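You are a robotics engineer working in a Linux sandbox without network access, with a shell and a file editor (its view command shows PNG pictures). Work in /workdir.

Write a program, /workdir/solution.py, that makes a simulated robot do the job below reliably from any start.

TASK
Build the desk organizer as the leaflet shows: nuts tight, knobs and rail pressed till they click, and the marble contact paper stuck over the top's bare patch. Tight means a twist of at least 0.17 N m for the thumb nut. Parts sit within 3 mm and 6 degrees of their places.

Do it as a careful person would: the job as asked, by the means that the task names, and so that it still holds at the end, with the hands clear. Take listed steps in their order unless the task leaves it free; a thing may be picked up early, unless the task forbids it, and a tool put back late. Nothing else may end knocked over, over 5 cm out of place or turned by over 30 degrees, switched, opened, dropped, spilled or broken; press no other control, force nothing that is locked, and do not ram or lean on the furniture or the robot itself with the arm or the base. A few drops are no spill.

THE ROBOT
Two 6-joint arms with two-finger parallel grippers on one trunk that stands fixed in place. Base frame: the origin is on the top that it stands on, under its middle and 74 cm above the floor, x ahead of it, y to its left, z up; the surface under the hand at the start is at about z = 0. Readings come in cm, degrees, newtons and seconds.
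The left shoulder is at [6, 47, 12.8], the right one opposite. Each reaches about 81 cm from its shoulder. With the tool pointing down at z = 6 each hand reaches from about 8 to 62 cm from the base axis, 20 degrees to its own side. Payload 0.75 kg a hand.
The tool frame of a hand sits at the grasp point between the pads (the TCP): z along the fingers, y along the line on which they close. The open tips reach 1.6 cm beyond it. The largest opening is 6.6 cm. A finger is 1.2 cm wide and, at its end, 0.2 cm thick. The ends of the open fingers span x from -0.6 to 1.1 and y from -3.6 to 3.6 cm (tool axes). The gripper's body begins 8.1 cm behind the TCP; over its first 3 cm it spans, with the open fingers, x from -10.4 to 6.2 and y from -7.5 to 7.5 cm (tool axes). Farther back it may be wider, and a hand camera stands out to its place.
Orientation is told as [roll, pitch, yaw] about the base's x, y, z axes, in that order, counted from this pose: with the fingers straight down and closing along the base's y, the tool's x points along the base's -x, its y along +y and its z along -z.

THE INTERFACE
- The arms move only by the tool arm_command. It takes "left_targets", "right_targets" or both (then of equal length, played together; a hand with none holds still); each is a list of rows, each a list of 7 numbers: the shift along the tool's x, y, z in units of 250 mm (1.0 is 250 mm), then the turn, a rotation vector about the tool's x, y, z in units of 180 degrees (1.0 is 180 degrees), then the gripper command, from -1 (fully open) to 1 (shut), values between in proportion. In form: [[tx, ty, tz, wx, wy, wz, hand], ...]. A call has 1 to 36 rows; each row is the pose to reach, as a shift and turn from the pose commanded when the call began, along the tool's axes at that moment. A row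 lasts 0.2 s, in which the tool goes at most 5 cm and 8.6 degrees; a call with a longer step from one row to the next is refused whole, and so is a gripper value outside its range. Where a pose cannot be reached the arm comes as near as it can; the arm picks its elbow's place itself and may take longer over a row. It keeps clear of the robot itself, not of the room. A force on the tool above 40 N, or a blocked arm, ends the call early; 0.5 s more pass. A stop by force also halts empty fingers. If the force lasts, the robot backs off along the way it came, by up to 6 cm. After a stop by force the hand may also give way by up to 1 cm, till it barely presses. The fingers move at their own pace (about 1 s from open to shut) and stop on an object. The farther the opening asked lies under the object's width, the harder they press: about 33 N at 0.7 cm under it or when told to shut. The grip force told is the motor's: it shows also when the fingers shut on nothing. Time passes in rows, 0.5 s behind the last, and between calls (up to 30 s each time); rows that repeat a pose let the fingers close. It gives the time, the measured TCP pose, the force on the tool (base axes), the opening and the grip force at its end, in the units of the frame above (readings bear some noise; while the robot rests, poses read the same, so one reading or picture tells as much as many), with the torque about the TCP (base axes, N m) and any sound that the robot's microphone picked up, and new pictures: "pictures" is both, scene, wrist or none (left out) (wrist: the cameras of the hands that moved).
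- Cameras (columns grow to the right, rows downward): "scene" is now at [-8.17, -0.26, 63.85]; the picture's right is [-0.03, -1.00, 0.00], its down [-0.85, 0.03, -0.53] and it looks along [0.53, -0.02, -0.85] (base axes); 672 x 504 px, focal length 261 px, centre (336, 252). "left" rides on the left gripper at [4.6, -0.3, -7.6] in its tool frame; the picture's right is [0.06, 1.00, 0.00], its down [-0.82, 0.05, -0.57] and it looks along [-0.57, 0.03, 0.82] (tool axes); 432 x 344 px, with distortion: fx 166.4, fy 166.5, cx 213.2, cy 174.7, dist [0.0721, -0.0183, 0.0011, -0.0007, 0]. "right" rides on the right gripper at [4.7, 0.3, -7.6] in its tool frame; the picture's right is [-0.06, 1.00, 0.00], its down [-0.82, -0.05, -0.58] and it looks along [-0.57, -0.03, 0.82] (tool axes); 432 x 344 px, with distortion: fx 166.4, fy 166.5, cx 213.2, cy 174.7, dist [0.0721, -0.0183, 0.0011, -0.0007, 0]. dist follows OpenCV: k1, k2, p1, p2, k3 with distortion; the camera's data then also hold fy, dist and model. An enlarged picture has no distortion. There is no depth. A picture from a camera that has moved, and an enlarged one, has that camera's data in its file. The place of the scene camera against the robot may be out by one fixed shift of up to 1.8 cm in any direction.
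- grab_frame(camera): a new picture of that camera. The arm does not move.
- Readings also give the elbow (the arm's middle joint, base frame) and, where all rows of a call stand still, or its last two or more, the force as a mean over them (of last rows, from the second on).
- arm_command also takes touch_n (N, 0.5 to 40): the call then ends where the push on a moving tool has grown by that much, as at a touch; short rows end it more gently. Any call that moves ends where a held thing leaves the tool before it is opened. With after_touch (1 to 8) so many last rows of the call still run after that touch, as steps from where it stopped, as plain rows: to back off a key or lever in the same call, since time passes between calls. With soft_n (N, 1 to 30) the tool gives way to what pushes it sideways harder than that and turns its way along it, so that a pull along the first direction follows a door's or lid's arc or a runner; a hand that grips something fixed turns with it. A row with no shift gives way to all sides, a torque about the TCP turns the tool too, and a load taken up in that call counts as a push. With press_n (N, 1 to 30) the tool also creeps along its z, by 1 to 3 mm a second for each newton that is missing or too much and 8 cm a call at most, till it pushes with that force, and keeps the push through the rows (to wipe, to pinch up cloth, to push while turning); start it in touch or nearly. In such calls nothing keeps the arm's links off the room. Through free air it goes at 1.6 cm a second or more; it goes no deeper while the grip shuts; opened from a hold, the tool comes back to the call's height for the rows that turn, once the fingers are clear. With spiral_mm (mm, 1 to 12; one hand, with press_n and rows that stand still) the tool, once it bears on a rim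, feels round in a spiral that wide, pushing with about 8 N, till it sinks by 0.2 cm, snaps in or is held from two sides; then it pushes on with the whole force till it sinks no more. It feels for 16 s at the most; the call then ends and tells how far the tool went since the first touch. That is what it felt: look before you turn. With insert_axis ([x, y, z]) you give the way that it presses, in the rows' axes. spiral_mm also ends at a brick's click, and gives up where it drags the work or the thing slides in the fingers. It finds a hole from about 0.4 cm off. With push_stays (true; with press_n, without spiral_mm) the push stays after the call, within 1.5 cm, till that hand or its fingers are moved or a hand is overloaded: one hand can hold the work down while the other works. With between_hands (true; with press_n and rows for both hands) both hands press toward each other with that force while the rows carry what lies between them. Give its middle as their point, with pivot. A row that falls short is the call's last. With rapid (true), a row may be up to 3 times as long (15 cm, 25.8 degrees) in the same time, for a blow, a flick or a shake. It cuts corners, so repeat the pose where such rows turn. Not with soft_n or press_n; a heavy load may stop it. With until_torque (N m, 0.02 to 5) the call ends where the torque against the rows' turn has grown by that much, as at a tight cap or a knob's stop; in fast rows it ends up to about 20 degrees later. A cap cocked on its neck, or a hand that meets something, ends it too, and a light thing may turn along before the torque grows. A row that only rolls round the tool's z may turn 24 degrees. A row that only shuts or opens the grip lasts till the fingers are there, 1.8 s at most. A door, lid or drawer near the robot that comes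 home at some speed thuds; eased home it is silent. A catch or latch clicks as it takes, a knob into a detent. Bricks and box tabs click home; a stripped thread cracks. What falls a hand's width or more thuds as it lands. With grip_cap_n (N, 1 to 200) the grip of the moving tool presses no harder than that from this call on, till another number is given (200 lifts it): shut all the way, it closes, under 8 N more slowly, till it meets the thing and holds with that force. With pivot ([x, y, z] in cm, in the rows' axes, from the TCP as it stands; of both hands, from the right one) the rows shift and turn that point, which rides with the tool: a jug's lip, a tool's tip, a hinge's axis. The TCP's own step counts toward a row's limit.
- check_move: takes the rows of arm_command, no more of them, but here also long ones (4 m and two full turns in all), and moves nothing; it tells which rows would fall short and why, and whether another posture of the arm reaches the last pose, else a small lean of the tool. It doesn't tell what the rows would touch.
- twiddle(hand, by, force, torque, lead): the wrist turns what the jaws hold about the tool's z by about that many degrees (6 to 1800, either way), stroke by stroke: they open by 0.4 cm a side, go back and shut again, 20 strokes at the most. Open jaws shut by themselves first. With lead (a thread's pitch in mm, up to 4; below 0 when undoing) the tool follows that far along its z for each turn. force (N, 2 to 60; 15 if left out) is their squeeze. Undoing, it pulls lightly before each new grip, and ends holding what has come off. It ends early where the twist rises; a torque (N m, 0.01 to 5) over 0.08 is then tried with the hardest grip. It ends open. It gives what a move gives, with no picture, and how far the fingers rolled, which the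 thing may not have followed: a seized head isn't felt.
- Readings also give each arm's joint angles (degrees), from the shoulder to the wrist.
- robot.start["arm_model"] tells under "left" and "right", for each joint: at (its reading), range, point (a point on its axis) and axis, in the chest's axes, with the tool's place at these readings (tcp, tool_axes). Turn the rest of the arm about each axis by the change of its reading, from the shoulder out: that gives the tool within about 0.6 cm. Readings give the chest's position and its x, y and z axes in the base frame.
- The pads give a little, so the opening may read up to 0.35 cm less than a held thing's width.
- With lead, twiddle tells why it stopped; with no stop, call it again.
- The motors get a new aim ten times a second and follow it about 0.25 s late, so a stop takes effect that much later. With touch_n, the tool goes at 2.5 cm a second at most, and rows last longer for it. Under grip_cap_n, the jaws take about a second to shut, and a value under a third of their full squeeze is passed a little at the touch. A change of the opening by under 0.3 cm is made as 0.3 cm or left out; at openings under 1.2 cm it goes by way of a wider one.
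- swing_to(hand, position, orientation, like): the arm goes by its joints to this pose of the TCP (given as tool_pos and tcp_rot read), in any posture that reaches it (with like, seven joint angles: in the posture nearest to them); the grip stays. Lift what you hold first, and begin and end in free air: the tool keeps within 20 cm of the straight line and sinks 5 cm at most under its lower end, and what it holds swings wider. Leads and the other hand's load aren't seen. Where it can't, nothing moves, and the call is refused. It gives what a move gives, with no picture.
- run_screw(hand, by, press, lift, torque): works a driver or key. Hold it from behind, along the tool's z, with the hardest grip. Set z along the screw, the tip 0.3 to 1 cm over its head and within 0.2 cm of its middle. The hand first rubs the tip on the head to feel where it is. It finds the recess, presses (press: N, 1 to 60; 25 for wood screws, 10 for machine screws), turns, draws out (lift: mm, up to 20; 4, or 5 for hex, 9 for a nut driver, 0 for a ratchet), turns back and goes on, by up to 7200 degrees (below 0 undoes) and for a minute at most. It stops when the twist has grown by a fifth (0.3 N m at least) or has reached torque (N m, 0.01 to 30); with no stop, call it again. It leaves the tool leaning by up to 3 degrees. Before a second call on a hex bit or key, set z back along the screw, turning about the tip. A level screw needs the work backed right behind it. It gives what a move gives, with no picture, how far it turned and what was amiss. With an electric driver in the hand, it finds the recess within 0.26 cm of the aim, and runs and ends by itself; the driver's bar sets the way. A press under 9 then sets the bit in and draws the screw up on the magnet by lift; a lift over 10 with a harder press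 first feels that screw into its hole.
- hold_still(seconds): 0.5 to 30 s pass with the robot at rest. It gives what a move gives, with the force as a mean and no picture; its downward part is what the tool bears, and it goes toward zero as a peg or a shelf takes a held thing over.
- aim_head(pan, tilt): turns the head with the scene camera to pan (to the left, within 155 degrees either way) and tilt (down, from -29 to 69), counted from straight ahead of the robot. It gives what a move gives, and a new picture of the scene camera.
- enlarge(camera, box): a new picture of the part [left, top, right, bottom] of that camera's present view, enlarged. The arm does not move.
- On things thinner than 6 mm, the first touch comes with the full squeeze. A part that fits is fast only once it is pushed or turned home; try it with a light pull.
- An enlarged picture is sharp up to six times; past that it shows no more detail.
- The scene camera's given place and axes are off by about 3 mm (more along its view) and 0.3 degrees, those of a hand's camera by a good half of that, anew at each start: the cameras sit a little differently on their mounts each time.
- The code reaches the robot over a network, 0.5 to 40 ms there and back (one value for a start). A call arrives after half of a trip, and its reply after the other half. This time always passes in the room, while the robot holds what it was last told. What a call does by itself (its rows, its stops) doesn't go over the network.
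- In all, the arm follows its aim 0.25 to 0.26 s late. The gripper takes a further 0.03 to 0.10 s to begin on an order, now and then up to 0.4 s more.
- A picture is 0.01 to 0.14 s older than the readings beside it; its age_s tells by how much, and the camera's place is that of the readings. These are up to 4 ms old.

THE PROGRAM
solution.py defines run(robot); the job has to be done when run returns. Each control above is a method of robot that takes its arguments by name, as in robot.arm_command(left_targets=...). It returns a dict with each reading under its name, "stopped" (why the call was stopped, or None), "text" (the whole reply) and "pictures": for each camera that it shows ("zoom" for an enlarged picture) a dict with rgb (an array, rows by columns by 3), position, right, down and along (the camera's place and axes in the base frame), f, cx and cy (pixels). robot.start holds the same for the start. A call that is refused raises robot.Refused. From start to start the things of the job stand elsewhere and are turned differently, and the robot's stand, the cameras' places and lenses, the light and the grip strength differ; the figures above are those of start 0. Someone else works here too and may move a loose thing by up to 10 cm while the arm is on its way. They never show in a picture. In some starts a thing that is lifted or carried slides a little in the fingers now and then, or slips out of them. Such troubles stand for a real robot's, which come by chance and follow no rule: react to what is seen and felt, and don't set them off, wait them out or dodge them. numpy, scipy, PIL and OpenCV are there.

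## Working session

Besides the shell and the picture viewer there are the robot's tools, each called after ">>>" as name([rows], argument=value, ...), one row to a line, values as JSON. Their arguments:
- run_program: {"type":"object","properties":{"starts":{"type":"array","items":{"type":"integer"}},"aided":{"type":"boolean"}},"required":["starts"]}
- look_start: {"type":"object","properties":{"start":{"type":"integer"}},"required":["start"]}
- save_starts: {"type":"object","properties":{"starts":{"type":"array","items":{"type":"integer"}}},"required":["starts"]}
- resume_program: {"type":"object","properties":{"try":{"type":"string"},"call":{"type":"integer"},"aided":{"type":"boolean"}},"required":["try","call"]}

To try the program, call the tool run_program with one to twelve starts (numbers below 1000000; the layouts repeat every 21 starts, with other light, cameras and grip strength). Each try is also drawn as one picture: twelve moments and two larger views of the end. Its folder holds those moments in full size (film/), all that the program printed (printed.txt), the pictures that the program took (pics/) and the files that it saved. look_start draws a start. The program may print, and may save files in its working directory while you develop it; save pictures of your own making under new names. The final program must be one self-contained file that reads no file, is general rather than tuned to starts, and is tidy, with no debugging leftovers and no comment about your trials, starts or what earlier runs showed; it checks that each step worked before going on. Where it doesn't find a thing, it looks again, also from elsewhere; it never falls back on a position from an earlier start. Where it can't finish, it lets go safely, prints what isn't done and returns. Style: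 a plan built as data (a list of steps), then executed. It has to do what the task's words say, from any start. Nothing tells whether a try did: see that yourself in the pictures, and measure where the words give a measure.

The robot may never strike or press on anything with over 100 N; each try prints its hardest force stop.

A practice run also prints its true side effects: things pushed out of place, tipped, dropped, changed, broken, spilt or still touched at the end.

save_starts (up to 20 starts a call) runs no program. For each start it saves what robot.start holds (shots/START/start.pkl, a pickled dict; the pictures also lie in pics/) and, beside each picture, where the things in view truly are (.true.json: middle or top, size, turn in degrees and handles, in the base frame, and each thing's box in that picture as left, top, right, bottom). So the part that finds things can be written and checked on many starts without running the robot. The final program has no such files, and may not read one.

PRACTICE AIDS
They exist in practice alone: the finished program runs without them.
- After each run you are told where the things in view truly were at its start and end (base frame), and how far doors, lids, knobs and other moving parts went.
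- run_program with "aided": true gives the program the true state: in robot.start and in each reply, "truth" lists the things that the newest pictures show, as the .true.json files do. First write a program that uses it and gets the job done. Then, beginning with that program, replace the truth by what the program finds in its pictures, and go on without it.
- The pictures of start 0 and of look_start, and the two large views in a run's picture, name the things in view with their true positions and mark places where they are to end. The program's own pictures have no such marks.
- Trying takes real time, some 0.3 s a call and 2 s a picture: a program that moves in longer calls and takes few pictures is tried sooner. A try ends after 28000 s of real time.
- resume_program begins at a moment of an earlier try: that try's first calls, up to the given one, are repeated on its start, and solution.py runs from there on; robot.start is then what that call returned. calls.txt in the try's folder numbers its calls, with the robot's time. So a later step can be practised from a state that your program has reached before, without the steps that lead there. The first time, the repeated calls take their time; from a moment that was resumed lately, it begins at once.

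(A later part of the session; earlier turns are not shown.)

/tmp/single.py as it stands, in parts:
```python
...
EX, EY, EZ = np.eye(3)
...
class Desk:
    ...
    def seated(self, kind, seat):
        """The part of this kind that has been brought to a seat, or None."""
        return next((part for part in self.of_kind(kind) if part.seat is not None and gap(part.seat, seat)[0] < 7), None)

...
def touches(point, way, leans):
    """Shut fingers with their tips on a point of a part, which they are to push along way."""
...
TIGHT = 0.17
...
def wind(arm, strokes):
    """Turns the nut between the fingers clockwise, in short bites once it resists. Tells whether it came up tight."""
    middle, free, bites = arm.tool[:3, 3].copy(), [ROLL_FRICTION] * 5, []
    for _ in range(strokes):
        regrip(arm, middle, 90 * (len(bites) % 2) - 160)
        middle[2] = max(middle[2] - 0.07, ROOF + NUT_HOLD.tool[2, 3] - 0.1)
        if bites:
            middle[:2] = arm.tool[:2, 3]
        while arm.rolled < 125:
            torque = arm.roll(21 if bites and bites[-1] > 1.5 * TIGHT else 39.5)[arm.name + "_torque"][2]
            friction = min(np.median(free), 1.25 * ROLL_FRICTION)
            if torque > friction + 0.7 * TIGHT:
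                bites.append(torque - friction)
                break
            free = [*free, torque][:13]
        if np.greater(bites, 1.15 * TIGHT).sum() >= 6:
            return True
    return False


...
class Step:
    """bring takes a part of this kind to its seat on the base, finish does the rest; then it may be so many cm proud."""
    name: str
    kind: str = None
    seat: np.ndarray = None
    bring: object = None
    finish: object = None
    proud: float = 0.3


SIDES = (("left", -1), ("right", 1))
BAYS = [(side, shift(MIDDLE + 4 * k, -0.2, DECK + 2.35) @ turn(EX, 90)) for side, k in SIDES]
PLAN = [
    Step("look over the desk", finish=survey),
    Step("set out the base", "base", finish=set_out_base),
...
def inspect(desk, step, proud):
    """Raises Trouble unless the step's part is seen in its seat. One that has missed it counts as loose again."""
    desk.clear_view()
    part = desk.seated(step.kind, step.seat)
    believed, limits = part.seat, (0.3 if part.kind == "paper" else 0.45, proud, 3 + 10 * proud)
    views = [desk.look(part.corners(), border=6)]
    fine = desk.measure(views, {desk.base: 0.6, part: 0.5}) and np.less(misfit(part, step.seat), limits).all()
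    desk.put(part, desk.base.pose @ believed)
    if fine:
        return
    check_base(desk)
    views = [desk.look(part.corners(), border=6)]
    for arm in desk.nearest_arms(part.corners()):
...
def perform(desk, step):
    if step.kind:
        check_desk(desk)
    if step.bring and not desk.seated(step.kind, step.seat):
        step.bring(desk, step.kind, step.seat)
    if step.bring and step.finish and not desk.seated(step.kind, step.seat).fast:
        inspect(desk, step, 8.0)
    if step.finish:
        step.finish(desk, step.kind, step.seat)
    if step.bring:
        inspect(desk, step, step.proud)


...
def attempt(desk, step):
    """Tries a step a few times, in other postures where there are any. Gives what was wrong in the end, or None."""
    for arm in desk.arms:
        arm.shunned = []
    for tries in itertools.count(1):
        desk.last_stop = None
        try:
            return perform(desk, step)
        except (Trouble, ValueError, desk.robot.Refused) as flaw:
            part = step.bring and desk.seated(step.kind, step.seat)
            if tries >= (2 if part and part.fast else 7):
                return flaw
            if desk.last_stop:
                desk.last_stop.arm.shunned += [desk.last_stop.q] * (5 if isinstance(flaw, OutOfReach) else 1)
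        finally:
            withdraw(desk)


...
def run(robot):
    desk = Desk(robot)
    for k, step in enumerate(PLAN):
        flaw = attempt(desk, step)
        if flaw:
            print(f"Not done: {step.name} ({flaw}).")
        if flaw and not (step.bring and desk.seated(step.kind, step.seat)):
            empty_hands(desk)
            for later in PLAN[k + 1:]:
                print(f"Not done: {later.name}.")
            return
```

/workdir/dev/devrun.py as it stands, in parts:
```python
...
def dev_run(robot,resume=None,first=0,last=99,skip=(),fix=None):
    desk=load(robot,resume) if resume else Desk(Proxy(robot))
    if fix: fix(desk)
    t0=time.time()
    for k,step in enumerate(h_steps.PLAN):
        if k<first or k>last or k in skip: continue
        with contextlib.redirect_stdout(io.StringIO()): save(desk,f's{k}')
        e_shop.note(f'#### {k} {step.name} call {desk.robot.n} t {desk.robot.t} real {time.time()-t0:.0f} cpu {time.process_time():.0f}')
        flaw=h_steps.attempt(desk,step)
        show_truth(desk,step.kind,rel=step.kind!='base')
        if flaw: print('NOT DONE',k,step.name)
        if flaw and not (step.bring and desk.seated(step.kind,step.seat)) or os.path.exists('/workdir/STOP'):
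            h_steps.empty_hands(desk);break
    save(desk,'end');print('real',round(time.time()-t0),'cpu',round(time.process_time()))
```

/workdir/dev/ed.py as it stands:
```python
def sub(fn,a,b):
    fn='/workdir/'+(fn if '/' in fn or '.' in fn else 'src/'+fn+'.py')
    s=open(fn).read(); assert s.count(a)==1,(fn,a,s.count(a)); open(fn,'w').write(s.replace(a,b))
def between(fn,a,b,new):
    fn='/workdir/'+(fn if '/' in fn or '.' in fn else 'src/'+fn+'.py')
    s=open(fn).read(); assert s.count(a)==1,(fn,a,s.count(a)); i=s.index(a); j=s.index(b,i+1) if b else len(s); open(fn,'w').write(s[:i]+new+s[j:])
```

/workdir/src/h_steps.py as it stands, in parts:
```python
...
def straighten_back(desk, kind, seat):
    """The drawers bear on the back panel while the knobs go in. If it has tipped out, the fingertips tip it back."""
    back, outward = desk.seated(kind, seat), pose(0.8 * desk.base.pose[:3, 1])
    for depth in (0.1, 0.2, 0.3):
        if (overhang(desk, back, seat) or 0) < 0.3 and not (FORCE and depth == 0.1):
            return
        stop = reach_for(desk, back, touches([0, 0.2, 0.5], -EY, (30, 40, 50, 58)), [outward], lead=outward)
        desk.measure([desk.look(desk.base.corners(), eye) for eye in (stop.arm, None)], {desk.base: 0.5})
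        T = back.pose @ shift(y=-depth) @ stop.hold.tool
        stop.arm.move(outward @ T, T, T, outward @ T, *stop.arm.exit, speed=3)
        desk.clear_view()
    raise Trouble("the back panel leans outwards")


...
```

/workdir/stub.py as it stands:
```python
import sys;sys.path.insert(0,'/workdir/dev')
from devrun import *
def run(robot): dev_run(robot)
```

```bash
cd /workdir/dev; cat > /tmp/e.py <<'E'
from ed import *
sub('h_steps','''    for depth in (0.1, 0.2, 0.3):
''','''    holds = [hold for x in (-7.5, 7.5) for hold in touches([x, 0.2, -0.3], -EY, (45, 53, 60, 66))]
    for depth in (0.1, 0.2, 0.3):
''')
sub('h_steps','''touches([0, 0.2, 0.5], -EY, (30, 40, 50, 58)), [outward]''','''holds, [outward]''')
sub('h_steps','''    proud: float = 0.3

''','''    proud: float = 0.3

    def part(self, desk):
        """The part that has been brought to this step's seat, or None."""
        return None if self.seat is None else desk.seated(self.kind, self.seat)

''')
sub('h_steps','''    part = desk.seated(step.kind, step.seat)
    believed''','''    part = step.part(desk)
    believed''')
sub('h_steps','if step.bring and not desk.seated(step.kind, step.seat):','if step.bring and not step.part(desk):')
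sub('h_steps','not desk.seated(step.kind, step.seat).fast:','not step.part(desk).fast:')
sub('h_steps','''            part = step.bring and desk.seated(step.kind, step.seat)
            if tries >= (2 if part and part.fast else 7):''','''            part = step.part(desk)
            if tries >= (2 if part and (part.fast or not step.bring) else 7):''')
sub('h_steps','if flaw and not (step.bring and desk.seated(step.kind, step.seat)):','if flaw and not step.part(desk):')
sub('h_steps','if np.greater(bites, 1.15 * TIGHT).sum() >= 6:','if np.greater(bites, 1.15 * TIGHT).sum() >= (6 if len(bites) < 16 else 3):')
E
python3 - < /tmp/e.py; sed -i 's/if flaw and not (step.bring and desk.seated(step.kind,step.seat)) or/if flaw and not step.part(desk) or/' devrun.py; (RUN=061_start90/s20 FIRST=20 LAST=22 timeout 200 python3 fake.py 0 2>&1 | grep -v keeper | tail -3 | cut -c1-300) & timeout 300 python3 fake.py 11 2>&1 | grep -v keeper | sed -E 's/(<[^>]*> ?){3}(<[^>]*> ?)*//' | tail -5 | cut -c1-400; wait; python3 build.py /tmp/single.py; python3 -m pyflakes /tmp/single.py 2>&1 | head; cd ..; cp stub.py solution.py; rm -rf /tmp/src_062; cp -r src /tmp/src_062; rm -rf runs/058*/rec
```

```text
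0 
   !!straighten the back panel: the back panel leans outwards straighten_back:431
 sim 120 cpu 6
11 [90s] railL6 draw*R6 [6s] knobL6 
   !!straighten the back panel: the back panel leans outwards straighten_back:431
 shorR5 sim 1000 cpu 138
2741 lines; longest 139
python3.13: No module named pyflakes
```

>>> run_program(starts=[106,108,109,110,111,112,116,117,119,121,122,124], aided=true)

```text
start 106: the program ran to its end; ended at 1602 s after 1290 calls; force stops 1, the hardest at 44 N; side effects: none; picture: runs/062_start106/film.png
truly, at the start (base frame, cm): organizer base middle [22.9, 2.7, 4.2], turned -12.0 degrees; short upright middle [24.3, 39.0, 3.6], turned -82.0 degrees; short upright middle [26.0, 26.5, 3.6], turned -82.0 degrees; short upright middle [29.7, 33.4, 3.6], turned -82.0 degrees; back panel middle [34.3, 34.0, 3.6], turned -82.0 degrees; top panel middle [38.8, 34.6, 6.6], turned -82.0 degrees; little drawer middle [57.3, -35.6, 4.9], turned -36.0 degrees; little drawer middle [49.2, -16.9, 4.9], turned 100.0 degrees; tall cup middle [13.6, -23.3, 4.5], turned 164.0 degrees; short cup middle [29.6, -42.4, 2.3], turned -7.0 degrees; marble contact paper middle [36.6, -23.1, 6.0], turned -96.0 degrees; thumb nut middle [20.5, -43.4, 1.1], turned 21.0 degrees; thumb nut middle [38.6, -42.3, 1.1], turned 145.0 degrees; drawer knob middle [20.2, -16.5, 1.3], turned -84.0 degrees; drawer knob middle [25.0, 16.9, 1.3], turned -5.0 degrees; brass rail middle [50.3, 24.1, 2.1], turned 96.0 degrees
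truly, at the end (base frame, cm): organizer base middle [33.3, 0.0, 6.1], turned -95.0 degrees; short upright middle [32.5, -4.5, 6.5], turned 175.0 degrees; short upright middle [33.9, 11.4, 6.5], turned 171.0 degrees; short upright middle [33.2, 3.4, 6.5], turned -5.0 degrees; back panel middle [33.5, 3.5, 0.7], turned 86.0 degrees; top panel middle [36.4, 3.2, 6.2], turned -95.0 degrees; little drawer middle [57.4, -27.5, 3.5], turned 49.0 degrees; little drawer middle [33.9, 7.5, 6.1], turned -95.0 degrees; tall cup middle [13.6, -23.3, 4.5], turned 164.0 degrees; short cup middle [29.6, -42.4, 2.3], turned -7.0 degrees; marble contact paper middle [36.8, 3.2, 7.1], turned -95.0 degrees; drawer knob middle [52.8, -30.4, 3.5], turned -57.0 degrees; drawer knob middle [33.8, 7.5, 11.6], turned 125.0 degrees; brass rail middle [38.3, 3.1, 1.6], turned 85.0 degrees; kraft bag middle [42.8, 62.5, 6.4]; push pin tub middle [34.8, -63.0, 2.6], turned -80.0 degrees
start the right nut FAILED the nut did not find its way in call 542
press the right knob in FAILED the right arm was stopped: it fell short call 1139
press the right knob in FAILED the right arm was stopped: stopped in row 18 (right hand): the force on the tool passed its limit at 44 N (the call 1172
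press the right knob in FAILED the knob is not where it was call 1223
press the right knob in FAILED the knob is not where it was call 1254
press the right knob in FAILED the knob cannot be put out of the way call 1277
press the right knob in FAILED the knob cannot be put out of the way call 1282
press the right knob in FAILED the knob cannot be put out of the way call 1287
NOT DONE 19 press the right knob in
saved end call 1290 t 1584.7
real 3298 cpu 307

start 108: the program ran to its end; ended at 1459 s after 1106 calls; force stops 0; side effects: none; picture: runs/062_start108/film.png
truly, at the start (base frame, cm): organizer base middle [31.5, -1.7, 4.2], turned -88.0 degrees; short upright middle [19.4, 37.2, 3.6], turned -106.0 degrees; short upright middle [16.0, 25.1, 3.6], turned -106.0 degrees; short upright middle [22.1, 29.9, 3.6], turned -106.0 degrees; back panel middle [26.6, 28.6, 3.6], turned -106.0 degrees; top panel middle [31.0, 27.4, 6.6], turned -106.0 degrees; little drawer middle [55.2, -21.9, 4.9], turned 141.0 degrees; little drawer middle [19.9, -41.1, 4.9], turned 102.0 degrees; tall cup middle [34.6, -52.6, 4.5], turned 68.0 degrees; short cup middle [19.3, -14.1, 2.3], turned -174.0 degrees; marble contact paper middle [26.9, -34.3, 6.0], turned -93.0 degrees; thumb nut middle [48.2, -18.3, 1.1], turned -2.0 degrees; thumb nut middle [42.7, -15.9, 1.1], turned -92.0 degrees; drawer knob middle [47.3, 33.3, 1.3], turned 178.0 degrees; drawer knob middle [48.0, 26.1, 1.3], turned 138.0 degrees; brass rail middle [45.4, -2.5, 3.2], turned -91.0 degrees
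truly, at the end (base frame, cm): organizer base middle [31.7, -1.7, 4.2], turned -88.0 degrees; short upright middle [31.5, -6.4, 3.8], turned -178.0 degrees; short upright middle [31.2, 1.6, 3.8], turned 2.0 degrees; back panel middle [36.7, 1.8, 3.8], turned 92.0 degrees; top panel middle [31.7, 1.7, 7.0], turned -88.0 degrees; little drawer middle [31.4, 5.6, 4.0], turned -88.0 degrees; little drawer middle [31.7, -2.4, 4.0], turned -88.0 degrees; tall cup middle [35.0, -14.2, 5.5], turned 129.0 degrees; short cup middle [29.1, -14.3, 3.3], turned 144.0 degrees; marble contact paper middle [30.7, 1.6, 7.4], turned -89.0 degrees; thumb nut middle [31.9, -8.5, 8.4], turned 90.0 degrees; thumb nut middle [31.3, 11.9, 8.4], turned -133.0 degrees; drawer knob middle [26.2, -2.5, 4.0], turned -88.0 degrees; drawer knob middle [25.9, 5.4, 4.0], turned 92.0 degrees; brass rail middle [36.3, 1.9, 8.8], turned -88.0 degrees; kraft bag middle [42.8, 57.5, 6.4]
saved end call 1106 t 1458.9
real 2954 cpu 225

start 109: the program ran to its end; ended at 1956 s after 1569 calls; force stops 0; side effects: none; picture: runs/062_start109/film.png
truly, at the start (base frame, cm): organizer base middle [32.2, -10.8, 4.2], turned -90.0 degrees; short upright middle [14.6, 26.1, 3.6], turned -66.0 degrees; short upright middle [19.8, 14.6, 3.6], turned -66.0 degrees; short upright middle [21.4, 22.2, 3.6], turned -66.0 degrees; back panel middle [25.6, 24.1, 3.6], turned -66.0 degrees; top panel middle [29.8, 26.0, 6.6], turned -66.0 degrees; little drawer middle [47.6, -34.3, 4.9], turned 77.0 degrees; little drawer middle [48.7, -46.7, 4.9], turned -143.0 degrees; tall cup middle [36.0, -54.0, 4.5], turned 13.0 degrees; short cup middle [20.4, 0.2, 2.3], turned 36.0 degrees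; marble contact paper middle [35.6, -37.2, 6.0], turned -92.0 degrees; thumb nut middle [25.6, -42.4, 1.1], turned -57.0 degrees; thumb nut middle [18.3, -11.1, 1.1], turned 89.0 degrees; drawer knob middle [50.9, 10.5, 1.3], turned -81.0 degrees; brass rail middle [54.1, -5.2, 2.1], turned -84.0 degrees; peeling block middle [37.4, -37.2, 3.0], turned -92.0 degrees
truly, at the end (base frame, cm): organizer base middle [27.5, -9.2, 4.2], turned -77.0 degrees; short upright middle [26.4, -6.1, 3.8], turned 13.0 degrees; short upright middle [24.5, 1.8, 3.8], turned -167.0 degrees; short upright middle [28.2, -13.8, 3.8], turned -167.0 degrees; back panel middle [31.6, -4.7, 3.8], turned 103.0 degrees; top panel middle [26.7, -5.9, 7.0], turned -77.0 degrees; little drawer middle [27.6, -9.9, 4.0], turned -77.0 degrees; little drawer middle [25.7, -2.1, 4.0], turned -77.0 degrees; tall cup middle [33.2, -20.7, 5.5], turned 71.0 degrees; short cup middle [27.5, -22.1, 3.3], turned -11.0 degrees; marble contact paper middle [25.8, -6.1, 7.4], turned -77.0 degrees; thumb nut middle [24.4, 4.0, 8.4], turned -97.0 degrees; thumb nut middle [29.1, -15.8, 8.4], turned -63.0 degrees; drawer knob middle [22.3, -11.1, 4.0], turned -77.0 degrees; drawer knob middle [20.4, -3.4, 4.0], turned 103.0 degrees; brass rail middle [31.2, -4.8, 8.8], turned -77.0 degrees
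fit the back panel FAILED the back is not where it was call 277
fit the back panel FAILED the back sits 1 mm and 7 degrees off its place call 341
fit the back panel FAILED the back sits 1 mm and 8 degrees off its place call 391
check the back panel FAILED the back sits 4 mm and 7 degrees off its place call 484
check the back panel FAILED the back sits 4 mm and 8 degrees off its place call 537
check the back panel FAILED the back sits 4 mm and 7 degrees off its place call 587
check the back panel FAILED the back sits 3 mm and 7 degrees off its place call 638
check the back panel FAILED the back sits 4 mm and 7 degrees off its place call 686
slide the left drawer in FAILED the drawer is the other way round call 1227
saved end call 1569 t 1955.3
real 3816 cpu 334

start 110: the program ran to its end; ended at 1711 s after 1264 calls; force stops 0; side effects: none; picture: runs/062_start110/film.png
truly, at the start (base frame, cm): organizer base middle [32.5, -10.4, 4.2], turned -95.0 degrees; short upright middle [22.2, 32.4, 3.6], turned -95.0 degrees; short upright middle [21.0, 19.9, 3.6], turned -95.0 degrees; short upright middle [26.2, 25.7, 3.6], turned -95.0 degrees; back panel middle [30.8, 25.3, 3.6], turned -95.0 degrees; top panel middle [35.4, 24.9, 6.6], turned -95.0 degrees; little drawer middle [57.2, -35.3, 4.9], turned 53.0 degrees; little drawer middle [17.4, -32.8, 4.9], turned -77.0 degrees; tall cup middle [29.9, -37.4, 4.5], turned 86.0 degrees; short cup middle [22.8, -46.1, 2.3], turned -174.0 degrees; marble contact paper middle [40.8, -37.7, 6.0], turned -88.0 degrees; thumb nut middle [24.6, -30.9, 1.1], turned 119.0 degrees; thumb nut middle [6.7, -15.6, 1.1], turned -3.0 degrees; drawer knob middle [17.6, -17.3, 1.3], turned 42.0 degrees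; drawer knob middle [21.9, -10.3, 1.3], turned -17.0 degrees; brass rail middle [52.0, -13.5, 0.4], turned 79.0 degrees
truly, at the end (base frame, cm): organizer base middle [29.1, -4.1, 4.2], turned -91.0 degrees; short upright middle [28.7, -8.8, 3.8], turned 180.0 degrees; back panel middle [34.2, -0.8, 3.8], turned 89.0 degrees; top panel middle [29.2, -0.7, 7.0], turned -91.0 degrees; little drawer middle [29.1, 3.3, 4.0], turned -91.0 degrees; little drawer middle [29.0, -4.7, 4.0], turned -91.0 degrees; tall cup middle [31.8, -16.5, 5.6], turned 99.0 degrees; short cup middle [26.1, -16.7, 3.3], turned 51.0 degrees; marble contact paper middle [28.2, -0.7, 7.4], turned -91.0 degrees; thumb nut middle [29.1, -10.9, 8.4], turned 42.0 degrees; thumb nut middle [29.3, 9.5, 8.4], turned -45.0 degrees; drawer knob middle [23.6, -4.6, 4.0], turned 90.0 degrees; drawer knob middle [23.6, 3.4, 4.0], turned 89.0 degrees; brass rail middle [33.8, -0.7, 8.8], turned 89.0 degrees; kraft bag middle [42.8, 52.5, 6.4]; push pin tub middle [34.8, -73.0, 2.6], turned -80.0 degrees
start the right nut FAILED the nut did not find its way in call 525
start the right nut FAILED the nut or its seat is not to be seen call 549
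saved end call 1264 t 1710.5
real 3540 cpu 292

start 111: the program ran to its end; ended at 1651 s after 1311 calls; force stops 0; side effects: none; picture: runs/062_start111/film.png
truly, at the start (base frame, cm): organizer base middle [31.6, -6.2, 4.2], turned 94.0 degrees; short upright middle [24.8, 31.6, 3.6], turned -85.0 degrees; short upright middle [26.0, 19.1, 3.6], turned -85.0 degrees; short upright middle [30.0, 25.8, 3.6], turned -85.0 degrees; back panel middle [34.5, 26.2, 3.6], turned -85.0 degrees; top panel middle [39.1, 26.7, 6.6], turned -85.0 degrees; little drawer middle [48.5, -29.2, 4.9], turned -50.0 degrees; little drawer middle [59.7, -40.0, 4.9], turned -4.0 degrees; tall cup middle [23.2, -46.6, 4.5], turned -151.0 degrees; short cup middle [48.3, -49.1, 2.3], turned 6.0 degrees; marble contact paper middle [36.6, -32.6, 6.0], turned -95.0 degrees; thumb nut middle [37.8, -45.7, 1.1], turned 144.0 degrees; thumb nut middle [25.9, -32.1, 1.1], turned 9.0 degrees; drawer knob middle [44.3, 14.4, 1.3], turned -84.0 degrees; drawer knob middle [52.8, -4.3, 1.3], turned 74.0 degrees; brass rail middle [18.8, -4.4, 2.1], turned 69.0 degrees
truly, at the end (base frame, cm): organizer base middle [33.4, -4.4, 4.2], turned -90.0 degrees; short upright middle [33.0, -9.0, 3.8], turned -180.0 degrees; short upright middle [32.9, -1.0, 3.8], turned 0.0 degrees; back panel middle [38.4, -0.9, 3.8], turned 90.0 degrees; top panel middle [33.4, -0.9, 7.0], turned -90.0 degrees; little drawer middle [33.2, 2.9, 4.0], turned -90.0 degrees; little drawer middle [33.3, -5.0, 4.0], turned -89.0 degrees; tall cup middle [36.3, -16.8, 5.5], turned -106.0 degrees; short cup middle [30.5, -16.8, 3.3], turned 51.0 degrees; marble contact paper middle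 [32.5, -0.9, 7.4], turned -90.0 degrees; thumb nut middle [33.4, -11.2, 8.4], turned 130.0 degrees; thumb nut middle [33.3, 9.2, 8.4], turned 12.0 degrees; drawer knob middle [27.8, -5.0, 4.0], turned -89.0 degrees; drawer knob middle [27.7, 2.9, 4.0], turned 83.0 degrees; brass rail middle [38.0, -0.9, 8.8], turned 90.0 degrees; kraft bag middle [42.8, 57.5, 6.4]
press the rail in FAILED the rail did not find its way in call 915
saved end call 1311 t 1650.8
real 3629 cpu 372

start 112: the program ran to its end; ended at 1622 s after 1213 calls; force stops 0; side effects: none; picture: runs/062_start112/film.png
truly, at the start (base frame, cm): organizer base middle [28.3, -1.8, 4.2], turned -91.0 degrees; short upright middle [13.4, 32.9, 3.6], turned -82.0 degrees; short upright middle [15.1, 20.5, 3.6], turned -82.0 degrees; short upright middle [18.8, 27.3, 3.6], turned -82.0 degrees; back panel middle [23.4, 28.0, 3.6], turned -82.0 degrees; top panel middle [27.9, 28.6, 6.6], turned -82.0 degrees; little drawer middle [40.3, -25.1, 4.9], turned 176.0 degrees; little drawer middle [31.9, -53.3, 4.9], turned -168.0 degrees; tall cup middle [49.5, -42.4, 4.5], turned 133.0 degrees; short cup middle [1.8, -28.9, 2.3], turned -15.0 degrees; marble contact paper middle [25.2, -34.2, 6.0], turned -102.0 degrees; thumb nut middle [19.0, -31.8, 1.1], turned 152.0 degrees; drawer knob middle [45.0, 32.5, 1.3], turned -103.0 degrees; drawer knob middle [42.8, -34.4, 1.3], turned -152.0 degrees; brass rail middle [12.6, -14.9, 2.1], turned 152.0 degrees; fittings block middle [40.8, -3.0, 0.9], turned -90.0 degrees
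truly, at the end (base frame, cm): organizer base middle [28.7, -2.0, 4.2], turned -91.0 degrees; short upright middle [28.2, -6.6, 3.8], turned 179.0 degrees; short upright middle [28.4, 9.4, 3.8], turned 180.0 degrees; short upright middle [28.3, 1.4, 3.8], turned -1.0 degrees; back panel middle [33.7, 1.3, 3.8], turned 89.0 degrees; top panel middle [28.8, 1.4, 7.0], turned -91.0 degrees; little drawer middle [28.5, -2.6, 4.0], turned -91.0 degrees; little drawer middle [28.7, 5.4, 4.0], turned -91.0 degrees; tall cup middle [31.3, -14.6, 5.5], turned 147.0 degrees; short cup middle [25.6, -14.5, 3.3], turned 104.0 degrees; marble contact paper middle [27.7, 1.5, 7.4], turned -91.0 degrees; thumb nut middle [28.9, 11.6, 8.4], turned 46.0 degrees; thumb nut middle [28.6, -8.8, 8.4], turned 27.0 degrees; drawer knob middle [23.2, 5.5, 4.0], turned -91.0 degrees; drawer knob middle [23.1, -2.5, 4.0], turned 89.0 degrees; brass rail middle [33.4, 1.3, 8.8], turned 89.0 degrees
start the right nut FAILED the nut did not find its way in call 523
saved end call 1213 t 1621.5
real 3272 cpu 248

start 116: the program ran to its end; ended at 1692 s after 1265 calls; force stops 0; side effects: none; picture: runs/062_start116/film.png
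truly, at the start (base frame, cm): organizer base middle [17.2, 11.0, 4.2], turned -90.0 degrees; short upright middle [33.3, 36.2, 3.6], turned -76.0 degrees; short upright middle [36.4, 23.9, 3.6], turned -76.0 degrees; short upright middle [39.3, 31.2, 3.6], turned -76.0 degrees; back panel middle [43.8, 32.3, 3.6], turned -76.0 degrees; top panel middle [48.2, 33.4, 6.6], turned -76.0 degrees; little drawer middle [50.1, -32.3, 4.9], turned -9.0 degrees; little drawer middle [48.6, -11.2, 4.9], turned 1.0 degrees; tall cup middle [58.1, -20.1, 4.5], turned -169.0 degrees; short cup middle [39.5, -14.0, 2.3], turned 83.0 degrees; marble contact paper middle [38.5, -29.1, 6.0], turned -90.0 degrees; thumb nut middle [31.9, -22.9, 1.1], turned 165.0 degrees; thumb nut middle [37.9, -41.4, 1.1], turned 159.0 degrees; drawer knob middle [49.5, -16.3, 1.3], turned -141.0 degrees; drawer knob middle [39.6, -7.2, 1.3], turned 155.0 degrees; brass rail middle [37.5, 10.7, 0.4], turned 144.0 degrees
truly, at the end (base frame, cm): organizer base middle [28.0, -4.0, 4.2], turned -90.0 degrees; short upright middle [27.5, -8.7, 3.8], turned 180.0 degrees; short upright middle [27.6, 7.4, 3.8], turned 180.0 degrees; short upright middle [27.5, -0.7, 3.8], turned -1.0 degrees; back panel middle [33.0, -0.7, 3.8], turned 90.0 degrees; top panel middle [28.0, -0.6, 7.0], turned -91.0 degrees; little drawer middle [27.8, 3.3, 4.0], turned -91.0 degrees; little drawer middle [27.8, -4.8, 4.0], turned -91.0 degrees; tall cup middle [30.8, -16.6, 5.5], turned 85.0 degrees; short cup middle [24.9, -16.6, 3.3], turned -99.0 degrees; marble contact paper middle [27.2, -0.5, 7.4], turned -91.0 degrees; thumb nut middle [27.9, -10.8, 8.4], turned -134.0 degrees; thumb nut middle [28.1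, 9.6, 8.4], turned 117.0 degrees; drawer knob middle [22.4, -4.7, 4.0], turned 89.0 degrees; drawer knob middle [22.4, 3.4, 4.0], turned 89.0 degrees; brass rail middle [32.6, -0.6, 8.8], turned -90.0 degrees
fit the back panel FAILED the back sits 2 mm and 6 degrees off its place call 308
saved end call 1265 t 1692.0
real 3549 cpu 341

start 117: the program ran to its end; ended at 1583 s after 1212 calls; force stops 0; side effects: none; picture: runs/062_start117/film.png
truly, at the start (base frame, cm): organizer base middle [34.4, 3.7, 4.2], turned -90.0 degrees; short upright middle [20.0, 42.4, 3.6], turned -88.0 degrees; short upright middle [20.5, 29.8, 3.6], turned -88.0 degrees; short upright middle [24.9, 36.3, 3.6], turned -88.0 degrees; back panel middle [29.5, 36.5, 3.6], turned -88.0 degrees; top panel middle [34.1, 36.6, 6.6], turned -88.0 degrees; little drawer middle [49.8, -16.8, 4.9], turned -56.0 degrees; little drawer middle [46.2, -40.3, 4.9], turned -178.0 degrees; tall cup middle [17.2, -27.3, 4.5], turned 28.0 degrees; short cup middle [14.9, 5.3, 2.3], turned 104.0 degrees; marble contact paper middle [38.4, -27.7, 6.0], turned -87.0 degrees; thumb nut middle [26.4, -28.1, 1.1], turned 119.0 degrees; thumb nut middle [21.9, -15.8, 1.1], turned 145.0 degrees; drawer knob middle [52.7, -0.9, 1.3], turned -83.0 degrees; drawer knob middle [52.4, 15.5, 1.3], turned 4.0 degrees; brass rail middle [50.0, 1.7, 3.2], turned -100.0 degrees
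truly, at the end (base frame, cm): organizer base middle [29.5, 6.8, 4.2], turned -92.0 degrees; short upright middle [28.9, 2.2, 3.8], turned 178.0 degrees; short upright middle [29.2, 10.2, 3.8], turned -3.0 degrees; back panel middle [34.6, 10.0, 3.8], turned -92.0 degrees; top panel middle [29.7, 10.3, 7.0], turned -92.0 degrees; little drawer middle [29.4, 6.1, 4.0], turned -92.0 degrees; little drawer middle [29.6, 14.3, 4.0], turned -93.0 degrees; tall cup middle [31.9, -5.7, 5.5], turned 26.0 degrees; short cup middle [26.1, -5.7, 3.3], turned 99.0 degrees; marble contact paper middle [28.8, 10.3, 7.4], turned -93.0 degrees; thumb nut middle [29.2, 0.0, 8.4], turned 133.0 degrees; thumb nut middle [30.1, 20.4, 8.4], turned 119.0 degrees; drawer knob middle [23.9, 6.3, 4.0], turned 88.0 degrees; drawer knob middle [24.2, 14.5, 4.0], turned 87.0 degrees; brass rail middle [34.3, 10.1, 8.8], turned -93.0 degrees; kraft bag middle [42.8, 62.5, 6.4]
saved end call 1212 t 1582.8
real 3304 cpu 270

start 119: the program ran to its end; ended at 1628 s after 1254 calls; force stops 0; side effects: none; picture: runs/062_start119/film.png
truly, at the start (base frame, cm): organizer base middle [31.4, -3.8, 4.2], turned -90.0 degrees; short upright middle [16.4, 35.3, 3.6], turned -88.0 degrees; short upright middle [16.8, 22.7, 3.6], turned -88.0 degrees; short upright middle [21.2, 29.2, 3.6], turned -88.0 degrees; back panel middle [25.8, 29.4, 3.6], turned -88.0 degrees; top panel middle [30.4, 29.5, 6.6], turned -88.0 degrees; little drawer middle [57.6, -33.7, 4.9], turned -129.0 degrees; little drawer middle [32.5, -52.9, 4.9], turned 53.0 degrees; tall cup middle [19.3, -46.9, 4.5], turned 14.0 degrees; short cup middle [17.7, -8.8, 2.3], turned 51.0 degrees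; marble contact paper middle [39.7, -31.6, 6.0], turned -74.0 degrees; thumb nut middle [27.5, -38.5, 1.1], turned -134.0 degrees; thumb nut middle [24.8, -31.4, 1.1], turned 79.0 degrees; drawer knob middle [49.8, -28.6, 1.3], turned 179.0 degrees; drawer knob middle [19.4, 8.2, 1.3], turned -71.0 degrees; brass rail middle [45.7, 11.1, 2.1], turned -35.0 degrees
truly, at the end (base frame, cm): organizer base middle [28.4, -2.4, 4.2], turned -88.0 degrees; short upright middle [28.1, -7.0, 3.8], turned -178.0 degrees; back panel middle [33.3, 1.1, 3.8], turned 92.0 degrees; top panel middle [28.4, 1.1, 7.0], turned -88.0 degrees; little drawer middle [28.3, -3.1, 4.0], turned -89.0 degrees; little drawer middle [28.0, 5.0, 4.0], turned -89.0 degrees; tall cup middle [31.7, -14.9, 5.5], turned 60.0 degrees; short cup middle [25.8, -15.0, 3.3], turned 72.0 degrees; marble contact paper middle [27.4, 1.1, 7.4], turned -88.0 degrees; thumb nut middle [28.6, -9.2, 8.4], turned -163.0 degrees; thumb nut middle [28.0, 11.2, 8.4], turned 68.0 degrees; drawer knob middle [22.8, -3.2, 4.0], turned 91.0 degrees; drawer knob middle [22.6, 4.9, 4.0], turned 91.0 degrees; brass rail middle [32.9, 1.2, 8.8], turned -88.0 degrees; kraft bag middle [42.8, 57.5, 6.4]; push pin tub middle [34.8, -68.0, 2.6], turned -80.0 degrees
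set out the base FAILED the right arm was stopped: stopped in row 8 (right hand): the held thing left the tool; the commanded pose is  call 88
start the right nut FAILED the nut did not find its way in call 543
saved end call 1254 t 1627.5
real 3509 cpu 298

start 121: the program ran to its end; ended at 1652 s after 1240 calls; force stops 0; side effects: none; picture: runs/062_start121/film.png
truly, at the start (base frame, cm): organizer base middle [22.9, 0.6, 4.2], turned 86.0 degrees; short upright middle [26.5, 40.6, 3.6], turned -85.0 degrees; short upright middle [27.6, 28.1, 3.6], turned -85.0 degrees; short upright middle [31.6, 34.7, 3.6], turned -85.0 degrees; back panel middle [36.2, 35.1, 3.6], turned -85.0 degrees; top panel middle [40.8, 35.5, 6.6], turned -85.0 degrees; little drawer middle [37.9, -14.6, 4.9], turned -38.0 degrees; little drawer middle [43.5, -40.9, 4.9], turned 155.0 degrees; tall cup middle [0.8, -12.6, 4.5], turned 65.0 degrees; short cup middle [11.1, -7.8, 2.3], turned 89.0 degrees; marble contact paper middle [26.0, -31.0, 6.0], turned -75.0 degrees; thumb nut middle [19.2, -45.5, 1.1], turned -43.0 degrees; thumb nut middle [44.1, -31.1, 1.1], turned 135.0 degrees; drawer knob middle [35.8, -26.6, 1.3], turned 156.0 degrees; drawer knob middle [18.6, -20.7, 1.3], turned -148.0 degrees; brass rail middle [40.3, 12.1, 2.1], turned -90.0 degrees
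truly, at the end (base frame, cm): organizer base middle [23.7, -10.8, 4.2], turned -32.0 degrees; short upright middle [20.6, -9.3, 3.8], turned 58.0 degrees; short upright middle [13.8, -5.1, 3.8], turned -122.0 degrees; short upright middle [27.4, -13.6, 3.8], turned 58.0 degrees; back panel middle [23.4, -4.7, 3.8], turned 148.0 degrees; top panel middle [20.8, -8.9, 7.0], turned -32.0 degrees; little drawer middle [24.2, -11.2, 4.0], turned -32.0 degrees; tall cup middle [35.9, -14.9, 5.5], turned 48.0 degrees; short cup middle [32.9, -19.8, 3.3], turned -116.0 degrees; marble contact paper middle [20.3, -9.9, 7.4], turned -32.0 degrees; thumb nut middle [29.5, -14.4, 8.4], turned -134.0 degrees; thumb nut middle [12.1, -3.6, 8.4], turned 72.0 degrees; drawer knob middle [14.3, -11.6, 4.0], turned 148.0 degrees; drawer knob middle [21.3, -15.9, 4.0], turned -32.0 degrees; brass rail middle [23.2, -5.0, 8.8], turned -32.0 degrees; kraft bag middle [32.7, 62.0, 6.4]
saved end call 1240 t 1651.8
real 3755 cpu 394

start 122: the program ran to its end; ended at 360 s after 186 calls; force stops 0; side effects: none; picture: runs/062_start122/film.png
truly, at the start (base frame, cm): organizer base middle [21.0, 0.2, 4.2], turned 102.0 degrees; short upright middle [23.0, 39.9, 3.6], turned -90.0 degrees; short upright middle [23.1, 27.3, 3.6], turned -90.0 degrees; short upright middle [27.7, 33.6, 3.6], turned -90.0 degrees; back panel middle [32.3, 33.6, 3.6], turned -90.0 degrees; top panel middle [36.9, 33.7, 6.6], turned -90.0 degrees; little drawer middle [52.7, -31.9, 4.9], turned -79.0 degrees; little drawer middle [20.9, -43.4, 4.9], turned -60.0 degrees; tall cup middle [6.4, -22.6, 4.5], turned 43.0 degrees; short cup middle [27.0, -29.7, 2.3], turned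 -140.0 degrees; marble contact paper middle [40.5, -28.0, 6.0], turned -108.0 degrees; thumb nut middle [34.8, -49.4, 1.1], turned -122.0 degrees; thumb nut middle [45.8, -13.5, 1.1], turned 52.0 degrees; drawer knob middle [41.3, -14.3, 1.3], turned 90.0 degrees; drawer knob middle [46.7, 15.3, 1.3], turned 41.0 degrees; brass rail middle [40.5, 0.0, 2.1], turned 92.0 degrees
truly, at the end (base frame, cm): organizer base middle [26.6, 7.3, 4.2], turned 34.0 degrees; short upright middle [23.0, 39.9, 3.6], turned -90.0 degrees; short upright middle [23.1, 27.3, 3.6], turned -90.0 degrees; short upright middle [27.7, 33.6, 3.6], turned -90.0 degrees; back panel middle [32.3, 33.6, 3.6], turned -90.0 degrees; top panel middle [36.9, 33.7, 6.6], turned -90.0 degrees; little drawer middle [52.7, -31.9, 4.9], turned -79.0 degrees; little drawer middle [20.9, -43.4, 4.9], turned -60.0 degrees; tall cup middle [6.4, -22.6, 4.5], turned 43.0 degrees; short cup middle [27.0, -29.7, 2.3], turned -140.0 degrees; marble contact paper middle [40.5, -28.0, 6.0], turned -108.0 degrees; thumb nut middle [34.8, -49.4, 1.1], turned -122.0 degrees; thumb nut middle [45.8, -13.5, 1.1], turned 52.0 degrees; drawer knob middle [41.3, -14.3, 1.3], turned 90.0 degrees; drawer knob middle [46.7, 15.3, 1.3], turned 41.0 degrees; brass rail middle [40.5, 0.0, 2.1], turned 92.0 degrees
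set out the base FAILED the left arm was stopped: stopped in row 19 (left hand): the held thing left the tool; the commanded pose is n call 82
set out the base FAILED the fingers missed the base call 99
set out the base FAILED the fingers missed the base call 115
set out the base FAILED the fingers missed the base call 131
set out the base FAILED the fingers missed the base call 147
set out the base FAILED the fingers missed the base call 165
set out the base FAILED the fingers missed the base call 181
NOT DONE 1 set out the base
saved end call 186 t 360.3
real 1161 cpu 175

start 124: the program ran to its end; ended at 1592 s after 1227 calls; force stops 0; side effects: none; picture: runs/062_start124/film.png
truly, at the start (base frame, cm): organizer base middle [31.5, 0.8, 4.2], turned -91.0 degrees; short upright middle [29.9, 36.9, 3.6], turned -91.0 degrees; short upright middle [29.7, 24.3, 3.6], turned -91.0 degrees; short upright middle [34.4, 30.5, 3.6], turned -91.0 degrees; back panel middle [39.0, 30.5, 3.6], turned -91.0 degrees; top panel middle [43.6, 30.4, 6.6], turned -91.0 degrees; little drawer middle [15.7, -29.5, 4.9], turned -153.0 degrees; little drawer middle [65.1, -36.9, 4.9], turned -175.0 degrees; tall cup middle [53.7, -32.8, 4.5], turned -44.0 degrees; short cup middle [47.5, -11.9, 2.3], turned -142.0 degrees; marble contact paper middle [39.1, -27.4, 6.0], turned -75.0 degrees; thumb nut middle [28.7, -23.3, 1.1], turned -126.0 degrees; thumb nut middle [24.8, -32.1, 1.1], turned -1.0 degrees; drawer knob middle [24.7, 30.0, 1.3], turned -50.0 degrees; drawer knob middle [53.7, 12.2, 1.3], turned -175.0 degrees; brass rail middle [16.5, 3.4, 2.1], turned -105.0 degrees
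truly, at the end (base frame, cm): organizer base middle [31.5, 0.3, 4.2], turned -90.0 degrees; short upright middle [31.1, -4.3, 3.8], turned -179.0 degrees; short upright middle [31.0, 11.7, 3.8], turned -179.0 degrees; short upright middle [31.1, 3.7, 3.8], turned 0.0 degrees; back panel middle [36.5, 3.8, 3.8], turned 90.0 degrees; top panel middle [31.5, 3.7, 7.0], turned -89.0 degrees; little drawer middle [31.4, 7.7, 4.0], turned -90.0 degrees; little drawer middle [31.4, -0.2, 4.0], turned -89.0 degrees; tall cup middle [34.5, -12.1, 5.5], turned -43.0 degrees; short cup middle [28.6, -12.2, 3.3], turned -171.0 degrees; marble contact paper middle [30.5, 3.7, 7.4], turned -90.0 degrees; thumb nut middle [31.5, 13.9, 8.4], turned -110.0 degrees; thumb nut middle [31.5, -6.5, 8.4], turned -75.0 degrees; drawer knob middle [25.9, 7.7, 4.0], turned 90.0 degrees; drawer knob middle [25.9, -0.3, 4.0], turned -89.0 degrees; brass rail middle [36.1, 3.8, 8.8], turned -90.0 degrees
press the right knob in FAILED the knob is not where it was call 1073
saved end call 1227 t 1592.0
real 3542 cpu 303
```

```bash
cd /workdir; ls runs | tail -14; wc -l src/*.py; df -h . | tail -1
```

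```text
061_start95
061_start99
062_start106
062_start108
062_start109
062_start110
062_start111
062_start112
062_start116
062_start117
062_start119
062_start121
062_start122
062_start124
   198 src/a_geom.py
   276 src/b_vision.py
   223 src/c_parts.py
   291 src/d_arm.py
   415 src/e_shop.py
   243 src/e_survey.py
   269 src/f_plan.py
   274 src/g_skills.py
   603 src/h_steps.py
  2792 total
/dev/vda        252G   41G   41G  51% /
```

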